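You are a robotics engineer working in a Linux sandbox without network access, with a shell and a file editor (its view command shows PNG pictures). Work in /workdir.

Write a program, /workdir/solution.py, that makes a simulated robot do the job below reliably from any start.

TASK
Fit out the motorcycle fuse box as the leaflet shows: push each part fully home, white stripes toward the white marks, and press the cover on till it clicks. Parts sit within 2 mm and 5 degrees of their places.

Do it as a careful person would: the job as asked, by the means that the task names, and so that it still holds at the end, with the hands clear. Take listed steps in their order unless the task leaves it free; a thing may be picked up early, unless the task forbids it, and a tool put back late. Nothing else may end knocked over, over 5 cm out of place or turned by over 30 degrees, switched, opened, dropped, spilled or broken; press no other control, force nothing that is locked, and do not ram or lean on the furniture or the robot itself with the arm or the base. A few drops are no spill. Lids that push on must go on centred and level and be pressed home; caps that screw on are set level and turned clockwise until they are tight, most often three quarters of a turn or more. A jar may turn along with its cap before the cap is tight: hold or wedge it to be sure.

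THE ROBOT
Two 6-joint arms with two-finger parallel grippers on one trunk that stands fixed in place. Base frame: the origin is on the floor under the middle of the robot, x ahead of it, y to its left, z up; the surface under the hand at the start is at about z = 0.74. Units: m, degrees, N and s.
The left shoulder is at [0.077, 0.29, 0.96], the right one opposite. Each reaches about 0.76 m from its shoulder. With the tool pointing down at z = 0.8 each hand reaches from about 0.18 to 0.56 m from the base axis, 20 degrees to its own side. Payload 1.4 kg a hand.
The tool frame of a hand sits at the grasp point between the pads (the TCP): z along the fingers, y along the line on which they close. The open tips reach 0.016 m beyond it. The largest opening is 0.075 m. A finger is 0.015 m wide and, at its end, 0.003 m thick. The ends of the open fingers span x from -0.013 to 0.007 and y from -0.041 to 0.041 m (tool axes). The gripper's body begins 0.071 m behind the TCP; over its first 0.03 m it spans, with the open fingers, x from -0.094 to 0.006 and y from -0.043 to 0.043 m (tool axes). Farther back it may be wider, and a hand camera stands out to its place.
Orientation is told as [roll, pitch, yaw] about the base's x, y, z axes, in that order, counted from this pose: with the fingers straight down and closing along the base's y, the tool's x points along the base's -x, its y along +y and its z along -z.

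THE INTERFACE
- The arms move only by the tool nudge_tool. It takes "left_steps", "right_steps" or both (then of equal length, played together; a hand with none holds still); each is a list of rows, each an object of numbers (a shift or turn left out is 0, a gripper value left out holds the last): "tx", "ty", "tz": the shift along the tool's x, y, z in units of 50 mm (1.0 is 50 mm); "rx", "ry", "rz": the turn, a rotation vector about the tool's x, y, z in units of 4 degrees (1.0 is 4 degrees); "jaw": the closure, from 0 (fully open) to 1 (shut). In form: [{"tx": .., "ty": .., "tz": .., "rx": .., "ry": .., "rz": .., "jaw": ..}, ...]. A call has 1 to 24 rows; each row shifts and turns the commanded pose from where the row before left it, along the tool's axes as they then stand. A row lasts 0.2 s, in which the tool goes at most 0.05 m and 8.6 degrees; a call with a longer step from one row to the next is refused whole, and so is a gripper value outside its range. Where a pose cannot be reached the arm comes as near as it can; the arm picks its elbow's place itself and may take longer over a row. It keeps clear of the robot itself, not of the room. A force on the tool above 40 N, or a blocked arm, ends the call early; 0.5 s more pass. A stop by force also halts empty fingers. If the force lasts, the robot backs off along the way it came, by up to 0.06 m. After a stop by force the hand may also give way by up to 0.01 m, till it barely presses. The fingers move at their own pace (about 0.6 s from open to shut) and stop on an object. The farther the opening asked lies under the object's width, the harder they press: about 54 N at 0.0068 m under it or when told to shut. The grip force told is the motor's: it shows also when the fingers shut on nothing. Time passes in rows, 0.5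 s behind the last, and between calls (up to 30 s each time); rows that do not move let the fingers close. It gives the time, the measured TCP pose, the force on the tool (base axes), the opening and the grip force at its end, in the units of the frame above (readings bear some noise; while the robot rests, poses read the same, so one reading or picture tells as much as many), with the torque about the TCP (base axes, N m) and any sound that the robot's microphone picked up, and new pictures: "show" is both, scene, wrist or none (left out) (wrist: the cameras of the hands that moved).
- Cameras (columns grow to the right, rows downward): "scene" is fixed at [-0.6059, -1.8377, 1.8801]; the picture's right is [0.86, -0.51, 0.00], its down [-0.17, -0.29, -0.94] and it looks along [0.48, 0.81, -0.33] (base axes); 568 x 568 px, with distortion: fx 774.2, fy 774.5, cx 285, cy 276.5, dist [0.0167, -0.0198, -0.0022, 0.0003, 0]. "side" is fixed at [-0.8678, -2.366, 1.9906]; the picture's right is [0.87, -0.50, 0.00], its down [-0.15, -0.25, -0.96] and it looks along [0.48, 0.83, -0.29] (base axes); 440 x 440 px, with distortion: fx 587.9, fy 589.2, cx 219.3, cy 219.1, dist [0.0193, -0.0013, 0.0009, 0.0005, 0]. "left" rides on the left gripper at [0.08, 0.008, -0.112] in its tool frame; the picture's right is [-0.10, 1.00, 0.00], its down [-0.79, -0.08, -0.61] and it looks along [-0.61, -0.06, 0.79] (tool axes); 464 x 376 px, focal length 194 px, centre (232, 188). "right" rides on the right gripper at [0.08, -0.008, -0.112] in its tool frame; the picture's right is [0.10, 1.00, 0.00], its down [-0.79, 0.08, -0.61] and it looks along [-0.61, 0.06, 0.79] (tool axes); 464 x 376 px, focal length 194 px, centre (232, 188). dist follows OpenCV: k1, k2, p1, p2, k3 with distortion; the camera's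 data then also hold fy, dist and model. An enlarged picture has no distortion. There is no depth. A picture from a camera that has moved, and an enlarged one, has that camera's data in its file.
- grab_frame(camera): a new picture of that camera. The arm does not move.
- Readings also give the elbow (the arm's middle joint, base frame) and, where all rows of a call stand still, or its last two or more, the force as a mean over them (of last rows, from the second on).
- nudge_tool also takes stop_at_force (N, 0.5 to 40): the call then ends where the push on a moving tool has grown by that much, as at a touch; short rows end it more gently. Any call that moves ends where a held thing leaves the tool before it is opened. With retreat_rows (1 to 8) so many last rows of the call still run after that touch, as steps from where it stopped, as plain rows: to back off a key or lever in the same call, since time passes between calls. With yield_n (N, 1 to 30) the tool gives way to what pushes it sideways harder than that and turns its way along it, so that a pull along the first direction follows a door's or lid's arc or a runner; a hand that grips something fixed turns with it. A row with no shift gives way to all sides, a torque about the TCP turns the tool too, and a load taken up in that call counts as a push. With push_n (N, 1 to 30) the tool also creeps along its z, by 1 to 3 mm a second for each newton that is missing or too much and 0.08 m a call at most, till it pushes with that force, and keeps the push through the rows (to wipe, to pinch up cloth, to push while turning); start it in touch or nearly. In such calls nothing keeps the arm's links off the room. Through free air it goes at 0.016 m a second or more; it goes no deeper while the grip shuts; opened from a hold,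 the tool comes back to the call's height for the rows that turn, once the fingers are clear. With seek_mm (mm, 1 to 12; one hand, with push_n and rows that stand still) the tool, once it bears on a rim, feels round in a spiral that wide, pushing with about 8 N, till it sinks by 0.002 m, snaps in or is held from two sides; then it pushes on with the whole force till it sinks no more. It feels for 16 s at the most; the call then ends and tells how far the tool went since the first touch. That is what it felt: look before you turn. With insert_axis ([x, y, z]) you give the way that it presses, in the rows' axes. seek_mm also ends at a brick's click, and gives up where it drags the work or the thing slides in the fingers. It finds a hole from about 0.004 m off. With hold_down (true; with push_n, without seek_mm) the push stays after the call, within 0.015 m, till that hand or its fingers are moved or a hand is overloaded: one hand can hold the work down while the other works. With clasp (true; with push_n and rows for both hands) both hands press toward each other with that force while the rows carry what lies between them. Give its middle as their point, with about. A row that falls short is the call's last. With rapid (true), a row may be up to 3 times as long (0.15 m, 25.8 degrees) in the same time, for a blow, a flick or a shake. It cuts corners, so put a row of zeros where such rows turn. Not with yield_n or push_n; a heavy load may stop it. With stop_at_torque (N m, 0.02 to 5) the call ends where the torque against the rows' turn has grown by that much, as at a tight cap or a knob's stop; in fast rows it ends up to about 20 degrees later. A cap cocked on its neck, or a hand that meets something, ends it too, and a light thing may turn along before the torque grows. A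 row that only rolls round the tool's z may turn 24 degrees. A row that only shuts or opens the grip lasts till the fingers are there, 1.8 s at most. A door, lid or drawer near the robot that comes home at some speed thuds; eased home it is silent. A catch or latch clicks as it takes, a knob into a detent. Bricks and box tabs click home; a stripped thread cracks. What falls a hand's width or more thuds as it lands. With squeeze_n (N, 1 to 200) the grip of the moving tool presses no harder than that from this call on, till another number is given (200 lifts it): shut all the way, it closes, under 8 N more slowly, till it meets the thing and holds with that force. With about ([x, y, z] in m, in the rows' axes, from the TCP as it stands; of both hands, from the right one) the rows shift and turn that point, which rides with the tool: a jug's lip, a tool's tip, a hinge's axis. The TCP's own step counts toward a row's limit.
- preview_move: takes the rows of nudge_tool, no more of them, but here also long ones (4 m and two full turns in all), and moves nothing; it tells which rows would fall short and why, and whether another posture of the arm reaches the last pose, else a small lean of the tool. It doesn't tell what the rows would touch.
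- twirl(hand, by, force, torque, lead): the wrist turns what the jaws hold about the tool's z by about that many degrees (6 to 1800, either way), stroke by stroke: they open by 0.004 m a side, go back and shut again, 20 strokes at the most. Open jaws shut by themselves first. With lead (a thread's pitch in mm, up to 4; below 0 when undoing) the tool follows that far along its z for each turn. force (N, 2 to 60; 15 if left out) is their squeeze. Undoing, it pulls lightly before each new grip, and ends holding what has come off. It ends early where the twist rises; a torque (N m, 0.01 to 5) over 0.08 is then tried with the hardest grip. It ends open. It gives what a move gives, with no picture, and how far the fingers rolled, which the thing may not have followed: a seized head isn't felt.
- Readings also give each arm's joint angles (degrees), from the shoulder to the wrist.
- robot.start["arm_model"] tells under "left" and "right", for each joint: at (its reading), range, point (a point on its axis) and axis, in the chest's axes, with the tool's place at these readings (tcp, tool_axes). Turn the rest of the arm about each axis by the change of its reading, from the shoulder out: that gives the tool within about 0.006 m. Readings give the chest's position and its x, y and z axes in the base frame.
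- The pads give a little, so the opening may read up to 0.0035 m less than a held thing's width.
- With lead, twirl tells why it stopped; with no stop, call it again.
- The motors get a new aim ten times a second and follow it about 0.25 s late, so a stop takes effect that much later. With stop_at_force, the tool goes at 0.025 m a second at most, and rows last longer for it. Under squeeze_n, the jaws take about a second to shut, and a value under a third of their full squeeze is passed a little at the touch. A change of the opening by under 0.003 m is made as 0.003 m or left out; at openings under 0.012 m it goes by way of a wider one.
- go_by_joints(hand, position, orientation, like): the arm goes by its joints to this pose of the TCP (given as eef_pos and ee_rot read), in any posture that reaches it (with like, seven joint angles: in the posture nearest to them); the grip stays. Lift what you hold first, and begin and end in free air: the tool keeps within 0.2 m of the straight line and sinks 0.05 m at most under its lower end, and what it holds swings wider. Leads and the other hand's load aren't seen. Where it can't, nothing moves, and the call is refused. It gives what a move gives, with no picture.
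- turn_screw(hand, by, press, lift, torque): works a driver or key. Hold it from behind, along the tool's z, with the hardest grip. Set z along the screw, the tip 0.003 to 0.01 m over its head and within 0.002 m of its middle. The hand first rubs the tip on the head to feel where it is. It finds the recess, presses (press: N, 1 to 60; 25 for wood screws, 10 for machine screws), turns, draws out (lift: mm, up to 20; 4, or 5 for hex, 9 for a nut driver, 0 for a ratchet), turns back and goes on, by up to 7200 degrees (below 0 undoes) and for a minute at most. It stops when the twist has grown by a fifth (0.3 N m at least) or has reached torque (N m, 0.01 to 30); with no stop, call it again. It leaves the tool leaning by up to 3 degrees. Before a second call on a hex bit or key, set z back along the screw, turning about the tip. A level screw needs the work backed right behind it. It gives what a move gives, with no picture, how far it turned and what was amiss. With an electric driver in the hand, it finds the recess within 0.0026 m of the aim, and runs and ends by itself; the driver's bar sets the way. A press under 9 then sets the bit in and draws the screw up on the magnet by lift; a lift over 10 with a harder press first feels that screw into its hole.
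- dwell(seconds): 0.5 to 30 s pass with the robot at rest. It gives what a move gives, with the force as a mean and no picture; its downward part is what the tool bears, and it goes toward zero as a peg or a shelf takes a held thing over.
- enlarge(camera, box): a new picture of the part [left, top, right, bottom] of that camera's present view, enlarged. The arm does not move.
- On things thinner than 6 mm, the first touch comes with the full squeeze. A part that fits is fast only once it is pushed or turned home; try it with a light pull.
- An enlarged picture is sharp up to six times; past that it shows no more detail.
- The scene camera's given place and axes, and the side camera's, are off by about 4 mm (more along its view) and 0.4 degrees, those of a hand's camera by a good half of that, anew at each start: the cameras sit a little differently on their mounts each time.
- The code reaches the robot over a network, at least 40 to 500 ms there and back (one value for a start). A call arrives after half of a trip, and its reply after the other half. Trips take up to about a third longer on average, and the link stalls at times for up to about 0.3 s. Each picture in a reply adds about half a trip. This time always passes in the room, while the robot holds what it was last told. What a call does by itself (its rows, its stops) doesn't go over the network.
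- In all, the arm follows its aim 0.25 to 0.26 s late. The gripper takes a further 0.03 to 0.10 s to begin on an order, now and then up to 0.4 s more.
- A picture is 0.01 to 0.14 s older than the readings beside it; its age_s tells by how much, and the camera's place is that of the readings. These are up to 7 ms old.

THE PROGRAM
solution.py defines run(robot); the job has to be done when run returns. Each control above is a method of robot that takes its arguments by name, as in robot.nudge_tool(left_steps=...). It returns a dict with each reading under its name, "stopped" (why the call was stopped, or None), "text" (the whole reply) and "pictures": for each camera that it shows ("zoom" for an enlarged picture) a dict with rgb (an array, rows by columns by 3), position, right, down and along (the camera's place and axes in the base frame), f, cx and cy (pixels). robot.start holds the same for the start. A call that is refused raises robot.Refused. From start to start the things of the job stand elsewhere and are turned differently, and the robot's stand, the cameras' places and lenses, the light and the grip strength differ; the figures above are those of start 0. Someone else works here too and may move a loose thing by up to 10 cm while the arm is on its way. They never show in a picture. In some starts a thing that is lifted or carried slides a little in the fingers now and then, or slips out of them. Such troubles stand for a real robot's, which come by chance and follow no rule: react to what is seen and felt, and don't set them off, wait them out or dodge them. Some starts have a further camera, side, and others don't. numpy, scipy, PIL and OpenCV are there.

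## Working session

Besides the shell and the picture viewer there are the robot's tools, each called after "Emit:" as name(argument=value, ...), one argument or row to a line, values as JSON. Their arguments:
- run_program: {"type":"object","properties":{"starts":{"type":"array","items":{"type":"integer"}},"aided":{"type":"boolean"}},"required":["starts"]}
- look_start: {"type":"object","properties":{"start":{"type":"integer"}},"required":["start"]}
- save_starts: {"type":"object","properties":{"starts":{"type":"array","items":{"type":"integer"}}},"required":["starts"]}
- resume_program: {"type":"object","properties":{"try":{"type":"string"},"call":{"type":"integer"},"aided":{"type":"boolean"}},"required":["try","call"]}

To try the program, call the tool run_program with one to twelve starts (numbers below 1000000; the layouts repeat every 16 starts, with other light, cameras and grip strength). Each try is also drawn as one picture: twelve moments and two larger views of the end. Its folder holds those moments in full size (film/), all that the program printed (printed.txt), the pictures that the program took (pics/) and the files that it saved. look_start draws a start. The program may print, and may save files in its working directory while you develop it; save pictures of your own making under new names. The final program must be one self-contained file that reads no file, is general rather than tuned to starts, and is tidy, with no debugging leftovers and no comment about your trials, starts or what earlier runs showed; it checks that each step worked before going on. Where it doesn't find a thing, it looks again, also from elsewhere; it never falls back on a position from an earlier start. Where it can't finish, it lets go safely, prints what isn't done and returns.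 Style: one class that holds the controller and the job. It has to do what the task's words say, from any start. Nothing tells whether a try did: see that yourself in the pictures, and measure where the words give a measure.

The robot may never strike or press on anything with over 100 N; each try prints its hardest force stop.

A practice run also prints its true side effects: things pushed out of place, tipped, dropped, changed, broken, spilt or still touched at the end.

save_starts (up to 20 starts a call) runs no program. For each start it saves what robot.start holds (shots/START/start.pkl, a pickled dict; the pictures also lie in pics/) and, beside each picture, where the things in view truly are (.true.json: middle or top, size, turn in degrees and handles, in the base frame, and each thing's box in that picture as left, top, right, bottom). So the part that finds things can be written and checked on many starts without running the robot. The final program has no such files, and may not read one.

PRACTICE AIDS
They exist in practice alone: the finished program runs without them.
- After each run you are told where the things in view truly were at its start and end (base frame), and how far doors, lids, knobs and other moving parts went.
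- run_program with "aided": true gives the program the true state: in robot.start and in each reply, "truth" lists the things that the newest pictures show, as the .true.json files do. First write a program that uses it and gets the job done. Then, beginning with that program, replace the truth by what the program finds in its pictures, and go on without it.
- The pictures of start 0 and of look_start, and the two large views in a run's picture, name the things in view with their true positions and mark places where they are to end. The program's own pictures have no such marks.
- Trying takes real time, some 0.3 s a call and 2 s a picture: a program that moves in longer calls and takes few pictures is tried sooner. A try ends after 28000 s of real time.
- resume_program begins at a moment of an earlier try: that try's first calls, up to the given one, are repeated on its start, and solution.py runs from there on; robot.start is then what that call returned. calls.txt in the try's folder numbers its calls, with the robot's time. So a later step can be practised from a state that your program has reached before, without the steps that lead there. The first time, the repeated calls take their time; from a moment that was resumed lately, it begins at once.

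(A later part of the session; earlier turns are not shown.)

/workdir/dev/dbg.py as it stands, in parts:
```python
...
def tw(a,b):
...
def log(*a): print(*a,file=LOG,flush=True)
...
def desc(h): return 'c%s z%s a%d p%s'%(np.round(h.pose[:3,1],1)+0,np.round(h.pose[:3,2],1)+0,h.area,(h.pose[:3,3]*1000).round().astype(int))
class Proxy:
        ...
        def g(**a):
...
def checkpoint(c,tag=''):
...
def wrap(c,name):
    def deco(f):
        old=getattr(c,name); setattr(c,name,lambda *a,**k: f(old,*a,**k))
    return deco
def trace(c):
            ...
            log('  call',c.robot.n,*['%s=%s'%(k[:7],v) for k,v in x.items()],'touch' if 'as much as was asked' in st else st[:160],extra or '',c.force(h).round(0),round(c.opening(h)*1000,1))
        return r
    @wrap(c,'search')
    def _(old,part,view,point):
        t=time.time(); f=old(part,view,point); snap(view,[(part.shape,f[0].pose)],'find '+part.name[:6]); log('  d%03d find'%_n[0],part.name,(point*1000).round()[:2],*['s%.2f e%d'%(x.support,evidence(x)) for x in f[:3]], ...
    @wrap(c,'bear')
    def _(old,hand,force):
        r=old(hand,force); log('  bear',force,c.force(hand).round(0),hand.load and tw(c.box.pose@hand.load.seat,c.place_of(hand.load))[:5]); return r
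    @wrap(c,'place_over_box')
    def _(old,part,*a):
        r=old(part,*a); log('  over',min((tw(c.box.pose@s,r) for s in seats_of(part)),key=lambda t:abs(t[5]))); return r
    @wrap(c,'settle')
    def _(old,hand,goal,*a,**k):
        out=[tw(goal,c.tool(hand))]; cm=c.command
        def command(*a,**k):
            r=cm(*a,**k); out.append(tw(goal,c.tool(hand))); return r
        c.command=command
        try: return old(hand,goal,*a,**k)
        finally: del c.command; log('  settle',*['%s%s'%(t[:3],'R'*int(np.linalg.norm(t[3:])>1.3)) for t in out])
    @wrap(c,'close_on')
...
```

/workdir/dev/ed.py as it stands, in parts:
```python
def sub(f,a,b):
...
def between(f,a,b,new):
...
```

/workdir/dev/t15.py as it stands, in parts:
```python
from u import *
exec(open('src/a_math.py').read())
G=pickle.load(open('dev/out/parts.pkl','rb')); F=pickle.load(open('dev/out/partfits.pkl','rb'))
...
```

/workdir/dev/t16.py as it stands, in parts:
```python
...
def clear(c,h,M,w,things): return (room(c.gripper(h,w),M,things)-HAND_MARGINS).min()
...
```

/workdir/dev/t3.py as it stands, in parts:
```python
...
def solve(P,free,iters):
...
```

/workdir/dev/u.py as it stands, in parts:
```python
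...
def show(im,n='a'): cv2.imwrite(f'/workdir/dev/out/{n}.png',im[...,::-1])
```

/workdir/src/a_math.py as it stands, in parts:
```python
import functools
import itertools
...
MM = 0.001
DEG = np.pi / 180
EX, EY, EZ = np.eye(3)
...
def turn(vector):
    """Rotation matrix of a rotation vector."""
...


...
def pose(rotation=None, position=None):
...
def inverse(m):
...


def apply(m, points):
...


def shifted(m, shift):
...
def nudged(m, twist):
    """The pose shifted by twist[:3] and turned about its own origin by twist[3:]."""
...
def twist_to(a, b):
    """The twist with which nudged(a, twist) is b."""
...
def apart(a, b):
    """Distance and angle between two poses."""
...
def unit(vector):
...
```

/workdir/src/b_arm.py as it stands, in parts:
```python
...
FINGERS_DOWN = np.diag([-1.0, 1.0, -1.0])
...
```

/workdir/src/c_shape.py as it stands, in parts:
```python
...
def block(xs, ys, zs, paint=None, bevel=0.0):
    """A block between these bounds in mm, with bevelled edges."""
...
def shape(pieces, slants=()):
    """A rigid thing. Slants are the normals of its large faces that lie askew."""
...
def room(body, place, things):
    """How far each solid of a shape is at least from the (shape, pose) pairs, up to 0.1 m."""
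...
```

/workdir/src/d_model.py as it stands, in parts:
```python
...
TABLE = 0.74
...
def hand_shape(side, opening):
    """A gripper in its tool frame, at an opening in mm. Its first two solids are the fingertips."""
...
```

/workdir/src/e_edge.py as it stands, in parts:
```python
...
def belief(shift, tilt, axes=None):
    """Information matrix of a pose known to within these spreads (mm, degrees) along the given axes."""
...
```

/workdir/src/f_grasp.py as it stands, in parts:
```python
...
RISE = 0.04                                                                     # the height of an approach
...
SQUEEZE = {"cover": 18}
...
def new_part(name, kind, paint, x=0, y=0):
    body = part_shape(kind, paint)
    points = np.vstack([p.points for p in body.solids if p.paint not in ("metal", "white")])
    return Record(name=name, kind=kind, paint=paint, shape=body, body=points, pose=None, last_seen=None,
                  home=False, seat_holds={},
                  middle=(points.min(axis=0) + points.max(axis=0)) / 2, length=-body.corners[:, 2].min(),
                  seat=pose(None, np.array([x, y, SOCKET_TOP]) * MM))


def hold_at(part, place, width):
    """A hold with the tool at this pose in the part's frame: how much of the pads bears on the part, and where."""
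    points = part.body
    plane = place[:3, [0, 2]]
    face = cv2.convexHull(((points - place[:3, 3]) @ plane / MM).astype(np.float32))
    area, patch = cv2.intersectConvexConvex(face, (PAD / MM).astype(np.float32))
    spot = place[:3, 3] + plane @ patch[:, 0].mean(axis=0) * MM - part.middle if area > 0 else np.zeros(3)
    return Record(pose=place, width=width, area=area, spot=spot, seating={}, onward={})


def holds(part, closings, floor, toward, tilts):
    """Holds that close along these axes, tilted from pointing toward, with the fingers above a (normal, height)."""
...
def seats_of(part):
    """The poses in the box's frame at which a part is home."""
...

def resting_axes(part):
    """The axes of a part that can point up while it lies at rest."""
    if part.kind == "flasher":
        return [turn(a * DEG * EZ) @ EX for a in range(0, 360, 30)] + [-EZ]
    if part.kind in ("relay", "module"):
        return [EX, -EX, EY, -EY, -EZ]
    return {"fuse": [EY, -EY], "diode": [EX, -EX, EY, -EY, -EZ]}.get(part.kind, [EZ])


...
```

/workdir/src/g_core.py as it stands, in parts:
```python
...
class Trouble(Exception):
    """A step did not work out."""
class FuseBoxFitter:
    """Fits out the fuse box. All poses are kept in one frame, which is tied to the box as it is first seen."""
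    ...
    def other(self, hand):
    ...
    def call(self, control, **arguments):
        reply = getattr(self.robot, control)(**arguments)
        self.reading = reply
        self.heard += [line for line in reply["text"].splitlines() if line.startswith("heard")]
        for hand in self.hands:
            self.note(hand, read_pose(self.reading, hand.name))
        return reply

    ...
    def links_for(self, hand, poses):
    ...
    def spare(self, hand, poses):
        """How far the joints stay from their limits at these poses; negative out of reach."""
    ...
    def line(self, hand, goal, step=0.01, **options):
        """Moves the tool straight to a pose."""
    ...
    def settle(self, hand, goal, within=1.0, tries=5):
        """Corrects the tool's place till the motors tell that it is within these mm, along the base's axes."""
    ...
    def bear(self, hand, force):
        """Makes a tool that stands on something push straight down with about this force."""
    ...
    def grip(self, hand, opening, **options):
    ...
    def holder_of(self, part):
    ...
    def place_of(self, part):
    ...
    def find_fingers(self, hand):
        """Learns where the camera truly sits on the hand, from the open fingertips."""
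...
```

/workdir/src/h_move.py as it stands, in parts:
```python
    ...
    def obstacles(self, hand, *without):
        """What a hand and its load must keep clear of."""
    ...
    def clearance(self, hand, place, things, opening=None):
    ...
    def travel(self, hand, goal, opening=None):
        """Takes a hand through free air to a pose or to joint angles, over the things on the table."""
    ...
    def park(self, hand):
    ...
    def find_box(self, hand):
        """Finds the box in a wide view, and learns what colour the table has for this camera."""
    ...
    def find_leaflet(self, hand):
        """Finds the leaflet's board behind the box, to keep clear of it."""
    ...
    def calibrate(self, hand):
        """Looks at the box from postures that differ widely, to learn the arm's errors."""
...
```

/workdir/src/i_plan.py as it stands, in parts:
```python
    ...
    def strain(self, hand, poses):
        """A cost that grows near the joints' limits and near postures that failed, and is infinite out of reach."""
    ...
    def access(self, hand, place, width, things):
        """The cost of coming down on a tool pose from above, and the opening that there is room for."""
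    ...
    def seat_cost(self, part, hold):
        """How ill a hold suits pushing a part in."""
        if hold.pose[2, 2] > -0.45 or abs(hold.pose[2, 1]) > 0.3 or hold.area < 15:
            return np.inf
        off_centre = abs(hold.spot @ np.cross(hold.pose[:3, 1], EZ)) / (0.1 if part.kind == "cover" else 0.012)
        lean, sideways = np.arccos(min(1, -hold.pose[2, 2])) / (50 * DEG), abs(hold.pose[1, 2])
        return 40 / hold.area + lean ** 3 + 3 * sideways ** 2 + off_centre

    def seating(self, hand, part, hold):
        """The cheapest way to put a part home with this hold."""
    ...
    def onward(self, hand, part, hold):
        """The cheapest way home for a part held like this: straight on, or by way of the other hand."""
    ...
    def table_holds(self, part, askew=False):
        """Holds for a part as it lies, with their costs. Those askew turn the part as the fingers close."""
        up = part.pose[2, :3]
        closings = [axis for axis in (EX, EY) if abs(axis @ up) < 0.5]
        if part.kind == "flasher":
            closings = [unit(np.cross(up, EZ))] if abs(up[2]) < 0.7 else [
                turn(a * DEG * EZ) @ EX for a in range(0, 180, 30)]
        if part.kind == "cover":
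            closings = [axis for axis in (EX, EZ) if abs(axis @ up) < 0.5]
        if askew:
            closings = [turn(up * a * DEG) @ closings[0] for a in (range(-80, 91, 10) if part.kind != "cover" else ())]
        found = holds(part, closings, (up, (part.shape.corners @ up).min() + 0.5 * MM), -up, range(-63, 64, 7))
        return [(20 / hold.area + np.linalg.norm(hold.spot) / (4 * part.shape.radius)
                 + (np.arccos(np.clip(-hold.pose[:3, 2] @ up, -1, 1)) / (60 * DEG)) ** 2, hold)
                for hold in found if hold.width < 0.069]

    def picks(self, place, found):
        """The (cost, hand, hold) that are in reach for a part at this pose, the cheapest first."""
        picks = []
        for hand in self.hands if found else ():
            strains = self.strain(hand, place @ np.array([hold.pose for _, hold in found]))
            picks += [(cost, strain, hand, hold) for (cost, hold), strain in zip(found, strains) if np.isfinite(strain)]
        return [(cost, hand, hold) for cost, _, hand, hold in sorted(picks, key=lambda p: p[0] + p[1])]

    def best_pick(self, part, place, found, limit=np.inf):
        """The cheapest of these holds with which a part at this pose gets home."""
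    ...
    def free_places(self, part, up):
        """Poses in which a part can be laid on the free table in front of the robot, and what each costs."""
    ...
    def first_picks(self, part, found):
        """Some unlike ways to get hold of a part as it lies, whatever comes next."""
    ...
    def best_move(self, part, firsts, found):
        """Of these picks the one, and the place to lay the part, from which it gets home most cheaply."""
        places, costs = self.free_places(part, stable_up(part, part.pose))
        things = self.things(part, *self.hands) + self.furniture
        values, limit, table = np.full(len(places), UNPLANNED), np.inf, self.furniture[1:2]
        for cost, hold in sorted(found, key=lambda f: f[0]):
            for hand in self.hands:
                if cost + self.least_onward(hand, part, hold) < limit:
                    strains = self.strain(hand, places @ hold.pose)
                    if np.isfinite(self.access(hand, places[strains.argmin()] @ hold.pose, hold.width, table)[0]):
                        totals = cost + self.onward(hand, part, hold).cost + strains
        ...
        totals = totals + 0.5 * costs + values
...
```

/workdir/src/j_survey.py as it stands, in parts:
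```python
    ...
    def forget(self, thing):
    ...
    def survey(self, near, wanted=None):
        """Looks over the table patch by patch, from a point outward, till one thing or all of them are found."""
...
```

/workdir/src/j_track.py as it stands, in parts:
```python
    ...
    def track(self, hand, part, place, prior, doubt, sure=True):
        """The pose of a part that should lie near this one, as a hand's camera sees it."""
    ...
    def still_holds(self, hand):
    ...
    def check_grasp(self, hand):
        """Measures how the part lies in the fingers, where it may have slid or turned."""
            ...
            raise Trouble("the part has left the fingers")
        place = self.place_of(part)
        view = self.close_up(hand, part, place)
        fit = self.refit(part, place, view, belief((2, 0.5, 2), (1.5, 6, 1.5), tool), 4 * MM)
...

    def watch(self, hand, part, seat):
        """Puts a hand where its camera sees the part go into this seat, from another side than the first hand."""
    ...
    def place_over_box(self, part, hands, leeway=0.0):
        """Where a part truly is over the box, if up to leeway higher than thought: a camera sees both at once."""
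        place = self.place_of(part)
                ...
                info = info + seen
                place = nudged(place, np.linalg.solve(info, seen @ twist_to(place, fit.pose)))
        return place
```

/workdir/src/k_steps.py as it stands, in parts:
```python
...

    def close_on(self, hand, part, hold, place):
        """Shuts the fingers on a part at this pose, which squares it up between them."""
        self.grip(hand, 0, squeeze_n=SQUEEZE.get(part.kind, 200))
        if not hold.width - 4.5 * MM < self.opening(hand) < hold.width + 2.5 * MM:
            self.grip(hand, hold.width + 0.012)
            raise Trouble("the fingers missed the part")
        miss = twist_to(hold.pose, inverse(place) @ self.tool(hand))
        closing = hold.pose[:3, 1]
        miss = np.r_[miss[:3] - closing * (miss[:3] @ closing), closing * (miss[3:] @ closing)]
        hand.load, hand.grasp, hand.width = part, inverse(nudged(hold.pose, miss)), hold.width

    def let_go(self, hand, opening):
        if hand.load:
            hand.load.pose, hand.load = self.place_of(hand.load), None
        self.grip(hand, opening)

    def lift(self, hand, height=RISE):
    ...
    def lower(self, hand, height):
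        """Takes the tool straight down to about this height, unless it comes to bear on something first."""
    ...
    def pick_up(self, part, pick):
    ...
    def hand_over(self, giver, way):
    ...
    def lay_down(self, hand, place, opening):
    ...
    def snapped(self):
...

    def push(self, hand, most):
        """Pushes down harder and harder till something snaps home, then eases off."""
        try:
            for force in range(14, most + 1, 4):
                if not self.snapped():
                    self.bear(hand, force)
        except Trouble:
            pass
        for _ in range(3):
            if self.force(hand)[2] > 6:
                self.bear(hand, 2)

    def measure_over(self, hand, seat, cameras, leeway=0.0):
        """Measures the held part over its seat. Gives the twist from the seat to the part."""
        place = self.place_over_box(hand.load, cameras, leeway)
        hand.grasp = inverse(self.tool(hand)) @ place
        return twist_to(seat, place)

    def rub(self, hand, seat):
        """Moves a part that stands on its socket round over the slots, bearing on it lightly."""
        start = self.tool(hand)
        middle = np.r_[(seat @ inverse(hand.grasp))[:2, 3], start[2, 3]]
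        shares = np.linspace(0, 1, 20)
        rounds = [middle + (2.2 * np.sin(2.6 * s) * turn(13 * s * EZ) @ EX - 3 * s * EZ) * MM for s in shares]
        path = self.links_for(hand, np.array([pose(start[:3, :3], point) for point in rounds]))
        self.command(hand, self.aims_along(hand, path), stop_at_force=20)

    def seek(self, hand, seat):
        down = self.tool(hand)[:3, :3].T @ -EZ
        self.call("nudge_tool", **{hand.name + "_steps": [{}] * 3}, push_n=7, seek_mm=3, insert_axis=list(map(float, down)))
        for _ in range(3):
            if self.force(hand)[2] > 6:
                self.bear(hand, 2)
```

```bash
cd /workdir && python3 - <<'E'
import sys; sys.path.insert(0,'dev')
from ed import *
sub('src/f_grasp.py',"home=False, seat_holds={},","home=False, presses=0, moves=0, handings=0, seat_holds={},")
sub('src/f_grasp.py',"return Record(pose=place, width=width, area=area, spot=spot, seating={}, onward={})",
    "askew = np.arccos(min(1, abs(place[2, 1]))) if part.kind == \"flasher\" else np.arccos(np.abs(place[:3, 1]).max().clip(0, 1))\n    return Record(pose=place, width=width, area=area, spot=spot, seating={}, onward={})")
sub('src/f_grasp.py',"    askew = np.arccos(min(1, abs(place[2, 1]))) if part.kind == \"flasher\" else np.arccos(np.abs(place[:3, 1]).max().clip(0, 1))\n","")
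sub('src/f_grasp.py',"def resting_axes(part):",'''def is_askew(hold):
    """Whether the fingers close on a part's corners or blades rather than on its sides."""
    return abs(hold.pose[2, 1]) > 0.1


def touches():
    """Tool poses in which the lowest edge of the shut fingertips lies at the origin."""
    tips, found = np.vstack([solid.points for solid in hand_shape(1, 0).solids[:2]]), []
    for bearing, pitch, roll in itertools.product(range(-70, 71, 7), range(0, 69, 4), (0, 90, -90)):
        rotation = turn(bearing * DEG * EZ) @ turn(-pitch * DEG * EY) @ FINGERS_DOWN @ turn(roll * DEG * EZ)
        points = tips @ rotation.T
        low = points[:, 2].min()
        middle = np.average(points, axis=0, weights=np.exp((low - points[:, 2]) / MM))
        found.append(pose(rotation, -np.r_[middle[:2], low]))
    return np.array(found)


TOUCHES = touches()


def resting_axes(part):''')
sub('src/i_plan.py',"or hold.area < 15:","or hold.area < 4:")
between('src/i_plan.py',"        if askew:\n","    def picks(",'''        if askew:
            closings = [turn(up * a * DEG) @ closings[0] for a in range(-80, 91, 10) if a and part.kind != "cover"]
        found = holds(part, closings, (up, (part.shape.corners @ up).min() + 0.5 * MM), -up, range(-63, 64, 7))
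        return [(20 / hold.area + np.linalg.norm(hold.spot) / (4 * part.shape.radius)
                 + (np.arccos(np.clip(-hold.pose[:3, 2] @ up, -1, 1)) / (60 * DEG)) ** 2
                 + askew * (0.3 + 0.6 * abs(np.sin(2 * np.arccos(np.clip(hold.pose[2, 1], -1, 1))))), hold)
                for hold in found if hold.width < 0.069]

''')
sub('src/i_plan.py',"Those askew turn the part as the fingers close.","Those askew only serve to move it.")
sub('src/i_plan.py','''        """Of these picks the one, and the place to lay the part, from which it gets home most cheaply."""
''','''        """Of these picks the one, and the place to lay the part, from which it gets home most cheaply."""
        if not firsts:
            return None
''')
open('src/i_plan.py','a').write('''
    def best_touch(self, part, point):
        """The hand and the tool pose with which shut fingertips best press down on a point of a part."""
        poses = TOUCHES.copy()
        poses[:, :3, 3] += point
        things, found = self.things(part, *self.hands) + self.furniture, []
        for hand in self.hands:
            wrist = np.nan_to_num(self.links_for(hand, poses))[:, 4:]
            costs = (self.strain(hand, poses) + (np.arccos(-poses[:, 2, 2].clip(-1, 1)) / (45 * DEG)) ** 2
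                     + np.abs(wrist) @ (1.5, 0.2))
            for k in np.argsort(costs)[:150]:
                if np.isfinite(costs[k]) and self.clearance(hand, shifted(poses[k], -4 * MM * EZ), things, 0) > MM:
                    found.append((costs[k], hand, poses[k]))
                    break
        if not found:
            raise Trouble("no fingertip gets to the part")
        return min(found, key=lambda f: f[0])[1:]
''')
sub('src/j_track.py','''        place = self.place_of(part)
        spread = (1.5, 1.5, 1.5 + leeway / MM)''','''        place, found = self.place_of(part), None
        spread = (1.5, 1.5, 1.5 + leeway / MM)''')
sub('src/j_track.py','''                place = nudged(place, np.linalg.solve(info, seen @ twist_to(place, fit.pose)))
        return place''','''                found = place = nudged(place, np.linalg.solve(info, seen @ twist_to(place, fit.pose)))
        return found

    def measure_over(self, hand, goal, cameras, leeway=0.0):
        """Measures the held part over the box. Gives the twist from a goal to the part."""
        place = self.place_over_box(hand.load, cameras, leeway)
        if place is not None:
            hand.grasp = inverse(self.tool(hand)) @ place
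        elif not self.check_grasp(hand):
            raise Trouble("the part is not seen in the fingers")
        return twist_to(goal, self.place_of(hand.load))''')
sub('src/j_track.py','"""Where a part truly is over the box, if up to leeway higher than thought: a camera sees both at once."""','"""Where a part is over the box, up to leeway higher than thought, as cameras see both at once; or None."""')
between('src/k_steps.py',"    def close_on(","    def let_go(",'''    def close_on(self, hand, part, hold, place):
        """Shuts the fingers on a part at this pose, which squares it up between them."""
        self.grip(hand, 0, squeeze_n=20 if is_askew(hold) else SQUEEZE.get(part.kind, 200))
        width = self.opening(hand)
        if not (0.4 * hold.width if is_askew(hold) else hold.width - 4.5 * MM) < width < hold.width + 2.5 * MM:
            self.grip(hand, hold.width + 8 * MM)
            raise Trouble("the fingers missed the part")
        miss = twist_to(hold.pose, inverse(place) @ self.tool(hand))
        closing = hold.pose[:3, 1]
        miss = np.r_[miss[:3] - closing * (miss[:3] @ closing), closing * (miss[3:] @ closing)]
        hand.load, hand.grasp = part, inverse(nudged(hold.pose, miss))
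        hand.width = width if is_askew(hold) else hold.width

''')
between('src/k_steps.py',"    def push(",None,'''    def push(self, hand, most):
        """Pushes down harder and harder till something snaps home, then eases off."""
        with contextlib.suppress(Trouble):
            for force in range(14, most + 1, 4):
                if not self.snapped():
                    self.bear(hand, force)
        for _ in range(3):
            if self.force(hand)[2] > 6:
                self.bear(hand, 2)

    def aim_over(self, hand, goal, cameras):
        """Brings the held part to a pose over the box, by eye."""
        self.line(hand, goal @ inverse(hand.grasp))
        for _ in range(5):
            self.settle(hand, goal @ inverse(hand.grasp), (0.6, 0.5, 1.5))
            miss = self.measure_over(hand, goal, cameras)
            if (np.abs(miss) < np.r_[0.9 * MM, 0.7 * MM, 3 * MM, np.full(3, 1.8 * DEG)]).all():
                return

    def insert(self, hand, way):
        """Sets the held part into its socket, pushes it in and lets go."""
        part, watcher = hand.load, self.other(hand)
        self.park(watcher)
        self.travel(hand, shifted(way.seat, (part.length + 0.022) * EZ) @ inverse(hand.grasp))
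        cameras = [hand] + [watcher] * self.watch(watcher, part, way.seat)
        self.measure_over(hand, way.seat, cameras)
        self.heard.clear()
        offset = np.zeros(3)
        for _ in range(5):
            self.aim_over(hand, shifted(way.seat, offset + (part.length + 2.5 * MM) * EZ), cameras)
            self.lower(hand, self.tool(hand)[2, 3] + way.seat[2, 3] + 0.5 * part.length - self.place_of(part)[2, 3])
            miss = self.measure_over(hand, way.seat, cameras, 3 * MM)
            aside, sunk = np.linalg.norm(miss[:2]), part.length - miss[2]
            if aside < MM or (aside < 2 * MM and sunk > 0.3 * MM) or sunk > 2 * MM:
                self.push(hand, 22 if part.kind == "cover" else 30)
                if self.snapped() or self.measure_over(hand, way.seat, cameras, 3 * MM)[2] < part.length - 1.2 * MM:
                    break
            offset = 0.5 * (offset - np.r_[miss[:2], 0].clip(-2 * MM, 2 * MM))
            self.lift(hand, 0.01)
        else:
            raise Trouble("the part does not enter its socket")
        self.let_go(hand, way.opening)
        part.pose, part.presses, part.home = way.seat, 3, self.snapped()
        self.lift(hand)
        self.check_seat(part, way.seat, cameras)

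    def check_seat(self, part, seat, cameras):
        """Looks how a part stands in its socket. It is home if it snapped and is down, or plainly sits on the socket."""
        part.pose = seat
        place = self.place_over_box(part, cameras, 6 * MM)
        if place is None:
            part.home = self.snapped()
        else:
            part.home = place[2, 3] - seat[2, 3] < (2.5 if self.snapped() else 0.5 if part.presses < 3 else -1) * MM
            part.pose = seat if part.home else place

    def touch_down(self, hand, part, touch):
        """Sets shut fingertips down on a part, by eye."""
        self.park(self.other(hand))
        touch = inverse(part.pose) @ touch
        self.travel(hand, shifted(part.pose @ touch, RISE * EZ), 0)
        part.pose = self.track(hand, part, part.pose, belief(2.5, 1.5), 6 * MM)
        self.line(hand, shifted(part.pose @ touch, 0.012 * EZ), stop_at_force=20)
        part.pose = self.track(hand, part, part.pose, belief(1.2, 1), 3 * MM, sure=False)
        self.settle(hand, shifted(part.pose @ touch, 5 * MM * EZ), (1.2, 1, 2.5))
        self.lower(hand, (part.pose @ touch)[2, 3] - 3 * MM)

    def press(self, part):
        """Presses a part that stands in its socket home with a fingertip."""
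        part.presses -= 1
        seat = min((self.box.pose @ seat for seat in seats_of(part)), key=lambda seat: apart(seat, part.pose)[1])
        top = np.array([0, 0, part.body[:, 2].max()])
        if part.kind == "cover":
            top[1] = (-0.05, 0.05, 0)[part.presses]
        hand, touch = self.best_touch(part, apply(part.pose, top))
        self.heard.clear()
        self.touch_down(hand, part, touch)
        self.push(hand, 46)
        part.home = self.snapped()
        self.lift(hand)
        self.check_seat(part, seat, [hand])
''')
sub('src/a_math.py',"import functools","import contextlib\nimport functools")
sub('src/g_core.py','''        reply = getattr(self.robot, control)(**arguments)
''','''        try:
            reply = getattr(self.robot, control)(**arguments)
        except self.robot.Refused as refusal:
            raise Trouble(str(refusal)) from refusal
''')
open('src/m_job.py','w').write('''
    # ------------------------------------------------------------ getting out of trouble

    def withdraw(self, hand):
        """Takes a hand out of close quarters, upward or back along its fingers."""
        tool, things = self.tool(hand), self.obstacles(hand)

        def gap(place):
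            load = room(hand.load.shape, place @ hand.grasp, things).min() if hand.load else 1.0
            return min(self.clearance(hand, place, things), load)

        if gap(tool) < 15 * MM:
            ways = [RISE * unit(way) for way in (EZ, -tool[:3, 2], EZ - tool[:3, 2])]
            ways = [way for way in ways if self.spare(hand, shifted(tool, way)) > -5 * DEG] or ways
            way = max(ways, key=lambda way: sum(gap(shifted(tool, share * way)) for share in (0.15, 0.3, 0.6, 1)))
            self.line(hand, shifted(tool, way))

    def recover(self, part=None):
        """Frees the hands, and forgets what is in doubt about the part that was being worked on."""
        for hand in sorted(self.hands, key=lambda hand: hand.load is not None):
            self.shunned.append((hand, hand.links))
            if hand.load and not self.still_holds(hand):
                self.let_go(hand, self.opening(hand))
            with contextlib.suppress(Trouble):
                self.withdraw(hand)
        if part and not (part.home or part.presses or self.holder_of(part)):
            self.forget(part)

    def attempt(self, tries, step, *arguments, part=None):
        """Repeats a step, recovering from each trouble, till it goes through. Tells whether it did."""
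        self.shunned = []
        for _ in range(tries):
            try:
                step(*arguments)
                return True
            except Trouble as trouble:
                print(f"{part.name if part else step.__name__}: {str(trouble)[:70]}")
                self.recover(part)
        return False

    def put_aside(self, hand):
        """Lays down the held part wherever that can be done."""
        part, hold = hand.load, inverse(hand.grasp)
        things = self.things(part, *self.hands) + self.furniture
        for up in sorted(resting_axes(part), key=lambda up: up @ hold[:3, 2]) + [EZ]:
            places, costs = self.free_places(part, up)
            places[:, 2, 3] += 2 * MM
            costs = costs + self.strain(hand, places @ hold)
            for k in np.argsort(costs)[:20]:
                cost, opening = self.access(hand, places[k] @ hold, hand.width, things)
                if np.isfinite(cost):
                    self.lay_down(hand, places[k], opening)
                    self.forget(part)
                    return
        raise Trouble("there is no place to lay the part")

    # ------------------------------------------------------------ the job

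    def learn_hand(self, hand):
        """Measures the errors of one arm and its camera."""
        self.park(self.other(hand))
        self.park(hand)
        self.find_fingers(hand)
        self.find_box(hand)
        self.calibrate(hand)
        if self.leaflet.pose is None:
            self.find_leaflet(hand)
            self.furniture.append((shape([block((203, 500), (-700, -220), (0, 230))]), self.box.pose))

    def find(self, part):
        """Makes sure where a loose part lies now, and what lies round it."""
        near = part.last_seen if part.pose is None else np.r_[apply(part.pose, part.middle)[:2], TABLE]
        self.survey(self.box.pose[:3, 3] - 0.15 * EX if near is None else near, part)
        if part.pose is None:
            raise Trouble("it was not found")
        part.seat_holds = {}

    def plan_move(self, part, found):
        firsts = self.first_picks(part, found)
        if not firsts or firsts[0].cost > 2:
            firsts += self.first_picks(part, self.table_holds(part, askew=True))
        return self.best_move(part, firsts, found)

    def move(self, part, plan):
        """Takes a part to a better place on the table."""
        hand = plan.pick.hand
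        part.moves += 1
        self.pick_up(part, plan.pick)
        if not is_askew(plan.pick.hold):
            self.check_grasp(hand)
        self.lay_down(hand, plan.place, plan.opening)
        if is_askew(plan.pick.hold):
            self.forget(part)

    def shut_in(self, part):
        """Whether a part lies where no hand gets hold of it once the box is filled."""
        if part.pose is None or part.pose[0, 3] < self.box.pose[0, 3]:
            return False
        self.furniture.append((shape([block((-52, 75), (-92, 92), (0, 76))]), self.box.pose))
        firsts = self.first_picks(part, self.table_holds(part))
        self.furniture.pop()
        return not firsts

    def bring_out(self, part):
        """Brings a part from behind the box while that is still empty."""
        for _ in range(4):
            if self.holder_of(part):
                self.put_aside(self.holder_of(part))
            self.find(part)
            if not self.shut_in(part):
                return
            plan = self.plan_move(part, self.table_holds(part))
            if plan:
                self.move(part, plan)
            else:
                self.drag(part)

    def drag(self, part):
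        raise Trouble("it is out of reach")

    def fetch(self, part):
        """Takes a loose part into a hand, or first to where it can be taken better."""
        self.find(part)
        found = self.table_holds(part)
        pick = self.best_pick(part, part.pose, found)
        plan = None if pick and pick.cost < 4 + 2 * part.moves else self.plan_move(part, found)
        if plan and (not pick or plan.cost < pick.cost):
            self.move(part, plan)
        elif pick:
            part.handings = 0
            self.pick_up(part, pick)
        else:
            self.drag(part)

    def carry_on(self, hand):
        """Takes a held part a step further: into its socket, into the other hand, or back to the table."""
        part = hand.load
        if not self.check_grasp(hand):
            self.park(hand)
            if not self.check_grasp(hand):
                return self.put_aside(hand)
        hold = hold_at(part, inverse(hand.grasp), hand.width)
        way = self.seating(hand, part, hold)
        if way.cost > 2 + 2 * part.handings and part.handings < 4:
            way = self.onward(hand, part, hold)
        if not np.isfinite(way.cost):
            self.put_aside(hand)
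        elif way.take:
            part.handings += 1
            self.hand_over(hand, way)
        else:
            self.insert(hand, way)

    def fit(self, part):
        """Gets a part home from wherever it is."""
        part.seat_holds = {}
        for _ in range(12):
            if part.home:
                return
            if self.holder_of(part):
                self.carry_on(self.holder_of(part))
            elif part.presses:
                self.press(part)
            else:
                self.fetch(part)
        raise Trouble("it does not go home")

    def fit_all(self):
        """Fits the parts in the leaflet's order, and the cover only over a full set of fuses."""
        self.attempt(3, self.survey, self.box.pose[:3, 3] - 0.15 * EX)
        for part in sorted(filter(self.shut_in, self.parts), key=lambda part: part.pose[0, 3]):
            self.attempt(4, self.bring_out, part, part=part)
        for part in self.parts:
            if part.kind != "cover" or all(fuse.home for fuse in self.parts if fuse.kind == "fuse"):
                self.attempt(8, self.fit, part, part=part)
            for hand in self.hands:
                if hand.load:
                    self.attempt(3, self.put_aside, hand)

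    def do_job(self):
        if all(self.attempt(3, self.learn_hand, hand) for hand in self.hands):
            self.fit_all()
        for hand in self.hands:
            self.attempt(3, self.park, hand)
        missing = [part.name for part in self.parts if not part.home]
        print("Not done: " + ", ".join(missing) if missing else "All parts are home and the cover is on.")


def run(robot):
    FuseBoxFitter(robot).do_job()
''')
E
cat > dev/e20.py <<'E'
def steps(c):
    def note(name,show):
        @wrap(c,name)
        def _(old,*a,**k):
            log('>',name,'@%d'%c.robot.n,*show(*a,**k)); return old(*a,**k)
    note('pick_up',lambda p,k:(p.name,k.hand.name,desc(k.hold),round(k.cost,1),(p.pose[:3,3]*1000).round()))
    note('hand_over',lambda h,w:(h.name,desc(hold_at(h.load,inverse(h.grasp),h.width)),'->',desc(w.take),round(w.cost,1)))
    note('insert',lambda h,w:(h.name,desc(hold_at(h.load,inverse(h.grasp),h.width)),round(w.cost,1),(c.links_for(h,w.seat@inverse(h.grasp))/DEG).round()))
    note('lay_down',lambda h,p,o:(h.name,(p[:3,3]*1000).round()))
    note('touch_down',lambda h,p,t,*a:(h.name,p.name,(c.links_for(h,t)/DEG).round()))
    note('put_aside',lambda h:(h.name,))
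    note('drag',lambda p:(p.name,))
    @wrap(c,'check_seat')
    def _(old,part,seat,cams):
        old(part,seat,cams); log('> seat',part.name,'HOME' if part.home else 'not home',c.heard)
    @wrap(c,'recover')
    def _(old,part=None):
        import traceback; e=sys.exc_info(); log('!! TROUBLE @%d'%c.robot.n,part and part.name,str(e[1])[:200],'/'.join(f.name for f in traceback.extract_tb(e[2]) if f.name not in ('_','<lambda>','attempt')))
        old(part)
    @wrap(c,'attempt')
    def _(old,tries,step,*a,**k):
        p=k.get('part')
        if p and p.home: return True
        if p: checkpoint(c,p.name+' t=%d cpu=%d'%(c.reading['clock'],time.process_time()))
        return old(tries,step,*a,**k)
    @wrap(c,'place_over_box')
    def _(old,part,*a):
        r=old(part,*a); log('  over',None if r is None else min((tw(c.box.pose@s,r) for s in seats_of(part)),key=lambda t:abs(t[5]))); return r
def run(robot):
    c=FuseBoxFitter(Proxy(robot)); trace(c); steps(c); c.do_job(); log('## end t=%d cpu=%d'%(c.reading['clock'],time.process_time()))
E
python3 - <<'E'
import sys; sys.path.insert(0,'dev')
from ed import *
between('dev/dbg.py',"    @wrap(c,'place_over_box')","    @wrap(c,'settle')","")
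sub('dev/dbg.py',"old=getattr(c,name); setattr(c,name,lambda *a,**k: f(old,*a,**k))","old=getattr(c,name); g=lambda *a,**k: f(old,*a,**k); g.__name__=name; setattr(c,name,g)")
E
./mk dev/dbg.py dev/e20.py; python3 -c "import solution"; rm -f trace.txt
```

```text
(no output)
```

Emit:
run_program(
  starts=[64,72],
)

```text
start 64: the program ran to its end; ended at 2256 s after 1299 calls; force stops 3, the hardest at 42 N; side effects: none; picture: runs/030_start64/film.png
truly, at the start (base frame, m): red blade fuse middle [0.584, 0.049, 0.742], turned 146.0 degrees; green blade fuse middle [0.474, 0.023, 0.742], turned 66.0 degrees; blue blade fuse middle [0.535, 0.074, 0.742], turned -63.0 degrees; orange blade fuse middle [0.366, 0.062, 0.742], turned 164.0 degrees; yellow blade fuse middle [0.647, 0.092, 0.742], turned 160.0 degrees; purple blade fuse middle [0.664, -0.16, 0.742], turned -157.0 degrees; black relay middle [0.346, -0.029, 0.754], turned 33.0 degrees; black relay middle [0.414, -0.271, 0.754], turned -54.0 degrees; black relay middle [0.406, -0.381, 0.754], turned 33.0 degrees; flasher can middle [0.519, 0.324, 0.755], turned -34.0 degrees; ignition module middle [0.421, -0.491, 0.752], turned -148.0 degrees; brown diode middle [0.414, 0.222, 0.746], turned 95.0 degrees; clear fuse cover middle [0.35, -0.137, 0.752], turned -13.0 degrees; fuse holder middle [0.535, 0.16, 0.748], turned -90.0 degrees; relay holder middle [0.545, -0.4, 0.748], turned -90.0 degrees
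truly, at the end (base frame, m): red blade fuse middle [0.509, -0.055, 0.779], turned -90.0 degrees; green blade fuse middle [0.51, -0.081, 0.777], turned -90.0 degrees; blue blade fuse middle [0.51, -0.107, 0.777], turned 90.0 degrees; orange blade fuse middle [0.51, -0.137, 0.781], turned 90.0 degrees; yellow blade fuse middle [0.51, -0.159, 0.777], turned -90.0 degrees; purple blade fuse middle [0.51, -0.185, 0.777], turned -90.0 degrees; black relay middle [0.562, -0.045, 0.782], turned -89.0 degrees; black relay middle [0.562, -0.095, 0.782], turned -90.0 degrees; black relay middle [0.562, -0.145, 0.782], turned -90.0 degrees; flasher can middle [0.562, -0.195, 0.786], turned -90.0 degrees; ignition module middle [0.613, -0.081, 0.791], turned -90.0 degrees; brown diode middle [0.614, -0.17, 0.779], turned -90.0 degrees; clear fuse cover middle [0.331, -0.003, 0.752], turned 87.0 degrees; relay holder middle [0.545, -0.4, 0.748], turned -90.0 degrees
purple fuse: the part is not where it was
ignition module: stopped in row 8 (right hand): the held thing left the tool; the comma
cover: no free way
cover: no free way
cover: no free way
cover: no free way
cover: no free way
cover: no free way
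cover: no free way
cover: no free way
Not done: cover

start 72: the program crashed; ended at 1758 s after 1236 calls; force stops 27, the hardest at 55 N; side effects: none; picture: runs/030_start72/film.png
truly, at the start (base frame, m): red blade fuse middle [0.409, 0.067, 0.742], turned -39.0 degrees; green blade fuse middle [0.417, 0.324, 0.742], turned 110.0 degrees; blue blade fuse middle [0.453, 0.121, 0.742], turned -90.0 degrees; orange blade fuse middle [0.415, 0.008, 0.742], turned -92.0 degrees; yellow blade fuse middle [0.411, 0.152, 0.742], turned 65.0 degrees; purple blade fuse middle [0.494, 0.072, 0.742], turned 108.0 degrees; black relay middle [0.57, -0.219, 0.754], turned 179.0 degrees; black relay middle [0.673, -0.324, 0.754], turned -57.0 degrees; black relay middle [0.297, -0.166, 0.754], turned 151.0 degrees; flasher can middle [0.353, 0.18, 0.755], turned -24.0 degrees; ignition module middle [0.445, -0.205, 0.754], turned -9.0 degrees; brown diode middle [0.686, -0.091, 0.746], turned -84.0 degrees; clear fuse cover middle [0.345, -0.086, 0.752], turned 174.0 degrees; relay holder middle [0.545, -0.35, 0.748], turned -90.0 degrees; fuse holder middle [0.535, 0.21, 0.748], turned -90.0 degrees
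truly, at the end (base frame, m): red blade fuse middle [0.509, -0.005, 0.778], turned -90.0 degrees; green blade fuse middle [0.51, -0.033, 0.781], turned -90.0 degrees; blue blade fuse middle [0.453, 0.121, 0.742], turned -90.0 degrees; orange blade fuse middle [0.415, 0.008, 0.742], turned -92.0 degrees; yellow blade fuse middle [0.411, 0.152, 0.742], turned 65.0 degrees; purple blade fuse middle [0.494, 0.072, 0.742], turned 108.0 degrees; black relay middle [0.562, -0.045, 0.782], turned -91.0 degrees; black relay middle [0.562, -0.095, 0.782], turned -89.0 degrees; black relay middle [0.562, 0.005, 0.782], turned -90.0 degrees; flasher can middle [0.562, -0.145, 0.786], turned -90.0 degrees; ignition module middle [0.614, -0.03, 0.79], turned -90.0 degrees; brown diode middle [0.614, -0.12, 0.779], turned -90.0 degrees; clear fuse cover middle [0.345, -0.086, 0.752], turned 174.0 degrees; fuse holder middle [0.535, 0.21, 0.748], turned -90.0 degrees; relay holder middle [0.545, -0.35, 0.748], turned -90.0 degrees; leaflet middle [0.831, 0.021, 0.873], turned -91.0 degrees
 where it was
green fuse: stopped in row 6 (right hand): the force on the tool passed its limit 
green fuse: stopped in row 7 (left hand): the force on the tool passed its limit a
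green fuse: stopped in row 6 (right hand): the force on the tool passed its limit 
green fuse: stopped in row 3 (right hand): the force on the tool passed its limit 
green fuse: stopped in row 3 (right hand): the force on the tool passed its limit 
green fuse: stopped in row 3 (right hand): the force on the tool passed its limit 
green fuse: stopped in row 3 (right hand): the force on the tool passed its limit 
put_aside: stopped in row 3 (right hand): the force on the tool passed its limit 
put_aside: stopped in row 5 (right hand): the held thing left the tool; the comma
Traceback (most recent call last):
  File "solution.py", line 2146, in run
    c=FuseBoxFitter(Proxy(robot)); trace(c); steps(c); c.do_job(); log('## end t=%d cpu=%d'%(c.reading['clock'],time.process_time()))
                                                       ~~~~~~~~^^
  File "solution.py", line 2002, in do_job
    self.fit_all()
    ~~~~~~~~~~~~^^
  File "solution.py", line 1998, in fit_all
    self.attempt(3, self.put_aside, hand)
    ~~~~~~~~~~~~^^^^^^^^^^^^^^^^^^^^^^^^^
  File "solution.py", line 2079, in <lambda>
    old=getattr(c,name); g=lambda *a,**k: f(old,*a,**k); g.__name__=name; setattr(c,name,g)
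                                          ~^^^^^^^^^^^^
  File "solution.py", line 2141, in _
    return old(tries,step,*a,**k)
  File "solution.py", line 1854, in attempt
    step(*arguments)
    ~~~~^^^^^^^^^^^^
  File "solution.py", line 2079, in <lambda>
    old=getattr(c,name); g=lambda *a,**k: f(old,*a,**k); g.__name__=name; setattr(c,name,g)
                                          ~^^^^^^^^^^^^
  File "solution.py", line 2121, in _
    log('>',name,'@%d'%c.robot.n,*show(*a,**k)); return old(*a,**k)
                                                        ~~~^^^^^^^^
  File "solution.py", line 1865, in put_aside
    for up in sorted(resting_axes(part), key=lambda up: up @ hold[:3, 2]) + [EZ]:
                     ~~~~~~~~~~~~^^^^^^
  File "solution.py", line 724, in resting_axes
    if part.kind == "flasher":
       ^^^^^^^^^
AttributeError: 'NoneType' object has no attribute 'kind'
```

```bash
cd /workdir; grep -E "^(>|!!|##)" runs/030_start64/trace.txt | cut -c1-175 | awk '!/^> (pick_up|hand_over)/' | head -70
```

```text
## call 134 purple fuse t=218 cpu=19
!! TROUBLE @144 purple fuse the part is not where it was bring_out/move/pick_up/come_down_on/track
> lay_down @164 right [361 148 743]
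## call 178 ignition module t=307 cpu=29
!! TROUBLE @191 ignition module stopped in row 8 (right hand): the held thing left the tool; the commanded pose is now the measured one fit/fetch/move/pick_up/lift/line/comman
> insert @230 left c[0 1 0] z[0.8 0 -0.6] a231 p[-11   0  36] 2.7 [-41 74 -50 19 32 -29]
> seat ignition module HOME ['heard: snap']
## call 257 diode t=448 cpu=48
> insert @289 right c[0 1 0] z[0.5 0 -0.8] a49 p[-6  1 27] 1.1 [15 56 -24 28 -7 14]
> seat diode HOME ['heard: snap']
## call 315 start relay t=552 cpu=58
> insert @353 right c[0 1 0] z[0.5 0 -0.9] a149 p[-8  0 30] 0.9 [29 59 -32 39 -13 28]
> seat start relay HOME ['heard: snap']
## call 386 lights relay t=673 cpu=64
> insert @419 left c[0 1 0] z[0.8 0 -0.7] a138 p[-6  0 29] 1.9 [-44 71 -47 28 31 -36]
> seat lights relay HOME ['heard: snap']
## call 457 fan relay t=782 cpu=70
> insert @473 right c[1 0 0] z[0 0.6 -0.8] a449 p[ 1 -2 17] 2.2 [2 71 -39 59 40 93]
> seat fan relay HOME ['heard: snap']
## call 503 flasher t=864 cpu=74
> insert @536 right c[0.2 1 0] z[0.4 -0.1 -0.9] a183 p[-4  0 36] 0.4 [13 52 -21 40 -8 23]
> seat flasher HOME ['heard: snap']
## call 570 red fuse t=980 cpu=81
> lay_down @588 left [358 1 743]
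> insert @630 left c[0 1 0] z[0.6 0 -0.8] a63 p[-4  0 21] 1.2 [-42 61 -33 36 23 -42]
> seat red fuse not home []
> touch_down @659 right red fuse [28 58 -33 50 -1 5]
> seat red fuse HOME []
## call 681 green fuse t=1181 cpu=92
> insert @717 right c[0 1 0] z[0.4 0 -0.9] a84 p[-5  0 20] 0.8 [27 50 -13 35 -9 27]
> seat green fuse HOME ['heard: snap']
## call 757 blue fuse t=1302 cpu=98
> lay_down @777 left [358 -2 743]
> insert @815 right c[0 1 0] z[0.4 0 -0.9] a76 p[-3 -1 21] 0.6 [23 47 -9 33 -6 24]
> seat blue fuse not home []
> touch_down @866 right blue fuse [23 63 -42 62 0 0]
> seat blue fuse HOME ['heard: snap']
## call 890 orange fuse t=1528 cpu=110
> lay_down @906 left [359 -2 743]
> insert @952 right c[0 1 0] z[0.4 0 -0.9] a10 p[-6  0 26] 4.4 [22 45 -5 32 -8 22]
> seat orange fuse not home []
> touch_down @981 right orange fuse [20 59 -35 59 0 4]
> seat orange fuse not home []
> touch_down @1002 right orange fuse [20 60 -36 59 0 3]
> seat orange fuse HOME []
## call 1021 yellow fuse t=1755 cpu=119
> lay_down @1038 left [361 2 743]
> insert @1085 right c[0 -1 0] z[-0.2 0 -1] a34 p[ 3 -1 24] 1.2 [17 49 -14 42 -3 19]
> seat yellow fuse HOME ['heard: snap']
## call 1162 purple fuse t=1985 cpu=132
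> insert @1202 right c[0 1 0] z[0.2 0 -1] a14 p[-3  0 26] 3.0 [14 47 -10 40 -2 15]
> seat purple fuse HOME ['heard: snap']
## call 1229 cover t=2100 cpu=137
> insert @1243 right c[1 0 0] z[0 -0.1 -1] a288 p[ 0  0 14] 0.2 [24 60 -32 60 6 -64]
!! TROUBLE @1245 cover no free way fit/carry_on/insert/watch/go_to_first/travel
> insert @1247 right c[1 0 0] z[0 -0.1 -1] a309 p[ 1  0 14] 0.6 [19 59 -31 66 -6 111]
!! TROUBLE @1252 cover no free way fit/carry_on/insert/watch/go_to_first/travel
> insert @1254 right c[1 0 0] z[0 -0.1 -1] a336 p[-1  0 13] 1.4 [23 62 -37 64 8 -65]
!! TROUBLE @1257 cover no free way fit/carry_on/insert/watch/go_to_first/travel
> insert @1259 right c[1 0 0] z[0 -0.1 -1] a306 p[ 0  0 14] 1.6 [19 58 -29 65 -6 111]
!! TROUBLE @1264 cover no free way fit/carry_on/insert/watch/go_to_first/travel
> insert @1266 right c[1 0 0] z[0 -0.1 -1] a305 p[-1  0 14] 2.1 [24 61 -35 62 7 -65]
!! TROUBLE @1269 cover no free way fit/carry_on/insert/watch/go_to_first/travel
> insert @1271 right c[1 0 0] z[0 -0.1 -1] a303 p[ 0  0 14] 2.6 [19 58 -28 64 -7 111]
!! TROUBLE @1276 cover no free way fit/carry_on/insert/watch/go_to_first/travel
> insert @1278 right c[1 0 0] z[0 -0.1 -1] a304 p[-1  0 14] 3.1 [23 61 -35 62 8 -65]
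!! TROUBLE @1281 cover no free way fit/carry_on/insert/watch/go_to_first/travel
> insert @1283 right c[1 0 0] z[0 0 -1] a283 p[ 0 -1 15] 3.1 [17 56 -25 61 -2 109]
!! TROUBLE @1288 cover no free way fit/carry_on/insert/watch/go_to_first/travel
> put_aside @1289 right
```

```bash
cd /workdir && sed -n '/^## call.*orange fuse/,/^## call.*yellow/p' runs/030_start64/trace.txt | sed -n '/> insert/,$p' | cut -c1-170 | head -60
```

```text
> insert @952 right c[0 1 0] z[0.4 0 -0.9] a10 p[-6  0 26] 4.4 [22 45 -5 32 -8 22]
  d227 place_o s0.81 n40 [0.1 -0.1 0.3 -0.2 -0.7 -0.2]
  d228 place_o s0.88 n77 [3.4 3.4 -0.7 0.5 -0.1 -0.5]
  over [4.3 -1.3 29 -0.7 -1.2 -0.6]
  settle [-0.1 0.6 0.7] [-0.1 0.3 0.4]
  d229 place_o s0.90 n36 [-0.7 -0.4 -0.6 -0.5 -0.7 -0.2]
  d230 place_o s0.88 n76 [2.1 2.5 -0.1 0.3 0.3 0.1]
  over [0.3 0.1 8.3 -0.4 -0.5 0]
  d231 place_o s0.64 n48 [-0.5 -0.1 0.1 -2 -1.1 2.8]
  d232 place_o s0.79 n63 [1.6 1.7 0.6 0.4 0 -1.5]
  over [1.8 0.8 4.4 -2 -1.8 2.2]
  bear 14 [-4 -1 14] [1.6 1.2 2.6 -2 -1.6]
  bear 18 [-3 -1 18] [0.7 0.7 1.1 -2 -1.6]
  bear 22 [-3 -1 24] [0 0.6 0 -2 -1.3]
  bear 26 [-1 0 26] [-2.7 -0.7 -2.8 -2.2 -1]
  bear 30 [-3 -1 26] [-4.1 -1.3 -5 -2.3 -0.7]
  bear 2 [3 1 8] [0.9 1.1 2 -1.9 -1.6]
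  bear 2 [1 0 -1] [1.8 1.7 3.5 -1.8 -1.8]
  d233 place_o s0.88 n30 [-1 -1.2 0.4 0.7 -1.3 -1.1]
  d234 place_o s0.91 n56 [-1 -0.9 0.6 0 0.7 -1.1]
  over [-0.1 0.4 4.6 -1.5 -2.1 1.3]
  d235 place_o s0.90 n83 [-1.4 0.1 5.8 -0.2 -0.5 -0.2]
  d236 place_o s0.92 n79 [2.3 2.7 -0.6 0.1 -0.3 0]
  over [0.4 0.4 3.9 -0.2 -0.7 -0.2]
> seat orange fuse not home []
> touch_down @981 right orange fuse [20 59 -35 59 0 4]
  d237 track s0.96 n88 [-3 -2.1 -0.6 -0.5 0.1 0.1]
  d238 track s0.96 n89 [1.3 -0.2 0.9 -0.4 0 0.1]
  settle [1 0.1 8.6] [0.7 0.6 -0.3]
  bear 14 [-1 -1 14] None
  bear 18 [-2 -1 17] None
  bear 22 [0 -1 24] None
  bear 26 [-1 -1 25] None
  bear 30 [1 0 28] None
  bear 34 [1 0 30] None
  bear 38 [2 1 39] None
  call 1000 row 4 (right hand): the force on the tool passed its limit at 41 N (the readings are from after the stop); the commanded pose is now the measured one  [-1 0 0
  d239 place_o s0.87 n59 [1.4 -0.3 2.3 7.1 0.8 0.1]
  over [1.6 -0.1 1.8 6.1 0.6 0.1]
> seat orange fuse not home []
> touch_down @1002 right orange fuse [20 60 -36 59 0 3]
  d240 track s0.92 n112 [-2.6 -2.2 3.9 2.2 0.7 -0.2]
  d241 track s0.92 n93 [-0.3 0.3 -0.1 -0.1 0.3 0.2]
  settle [0.5 1.1 8.1] [1.1 0.2 -1.6]
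  bear 14 [1 -1 11] None
  bear 18 [-2 -1 17] None
  bear 22 [0 -1 23] None
  bear 26 [0 -1 25] None
  bear 30 [-1 -1 29] None
  bear 34 [1 0 31] None
  bear 38 [2 0 38] None
  call 1018 row 6 (right hand): the force on the tool passed its limit at 40 N (the readings are from after the stop); the commanded pose is now the measured one  [-3 -1 
  bear 2 [1 0 -1] None
  d242 place_o s0.66 n33 [1.3 -3.1 -7.2 1.1 0.4 -0.3]
  over [1.3 -3 -7.3 0.8 0.4 -0.3]
> seat orange fuse HOME []
## call 1021 yellow fuse t=1755 cpu=119
```

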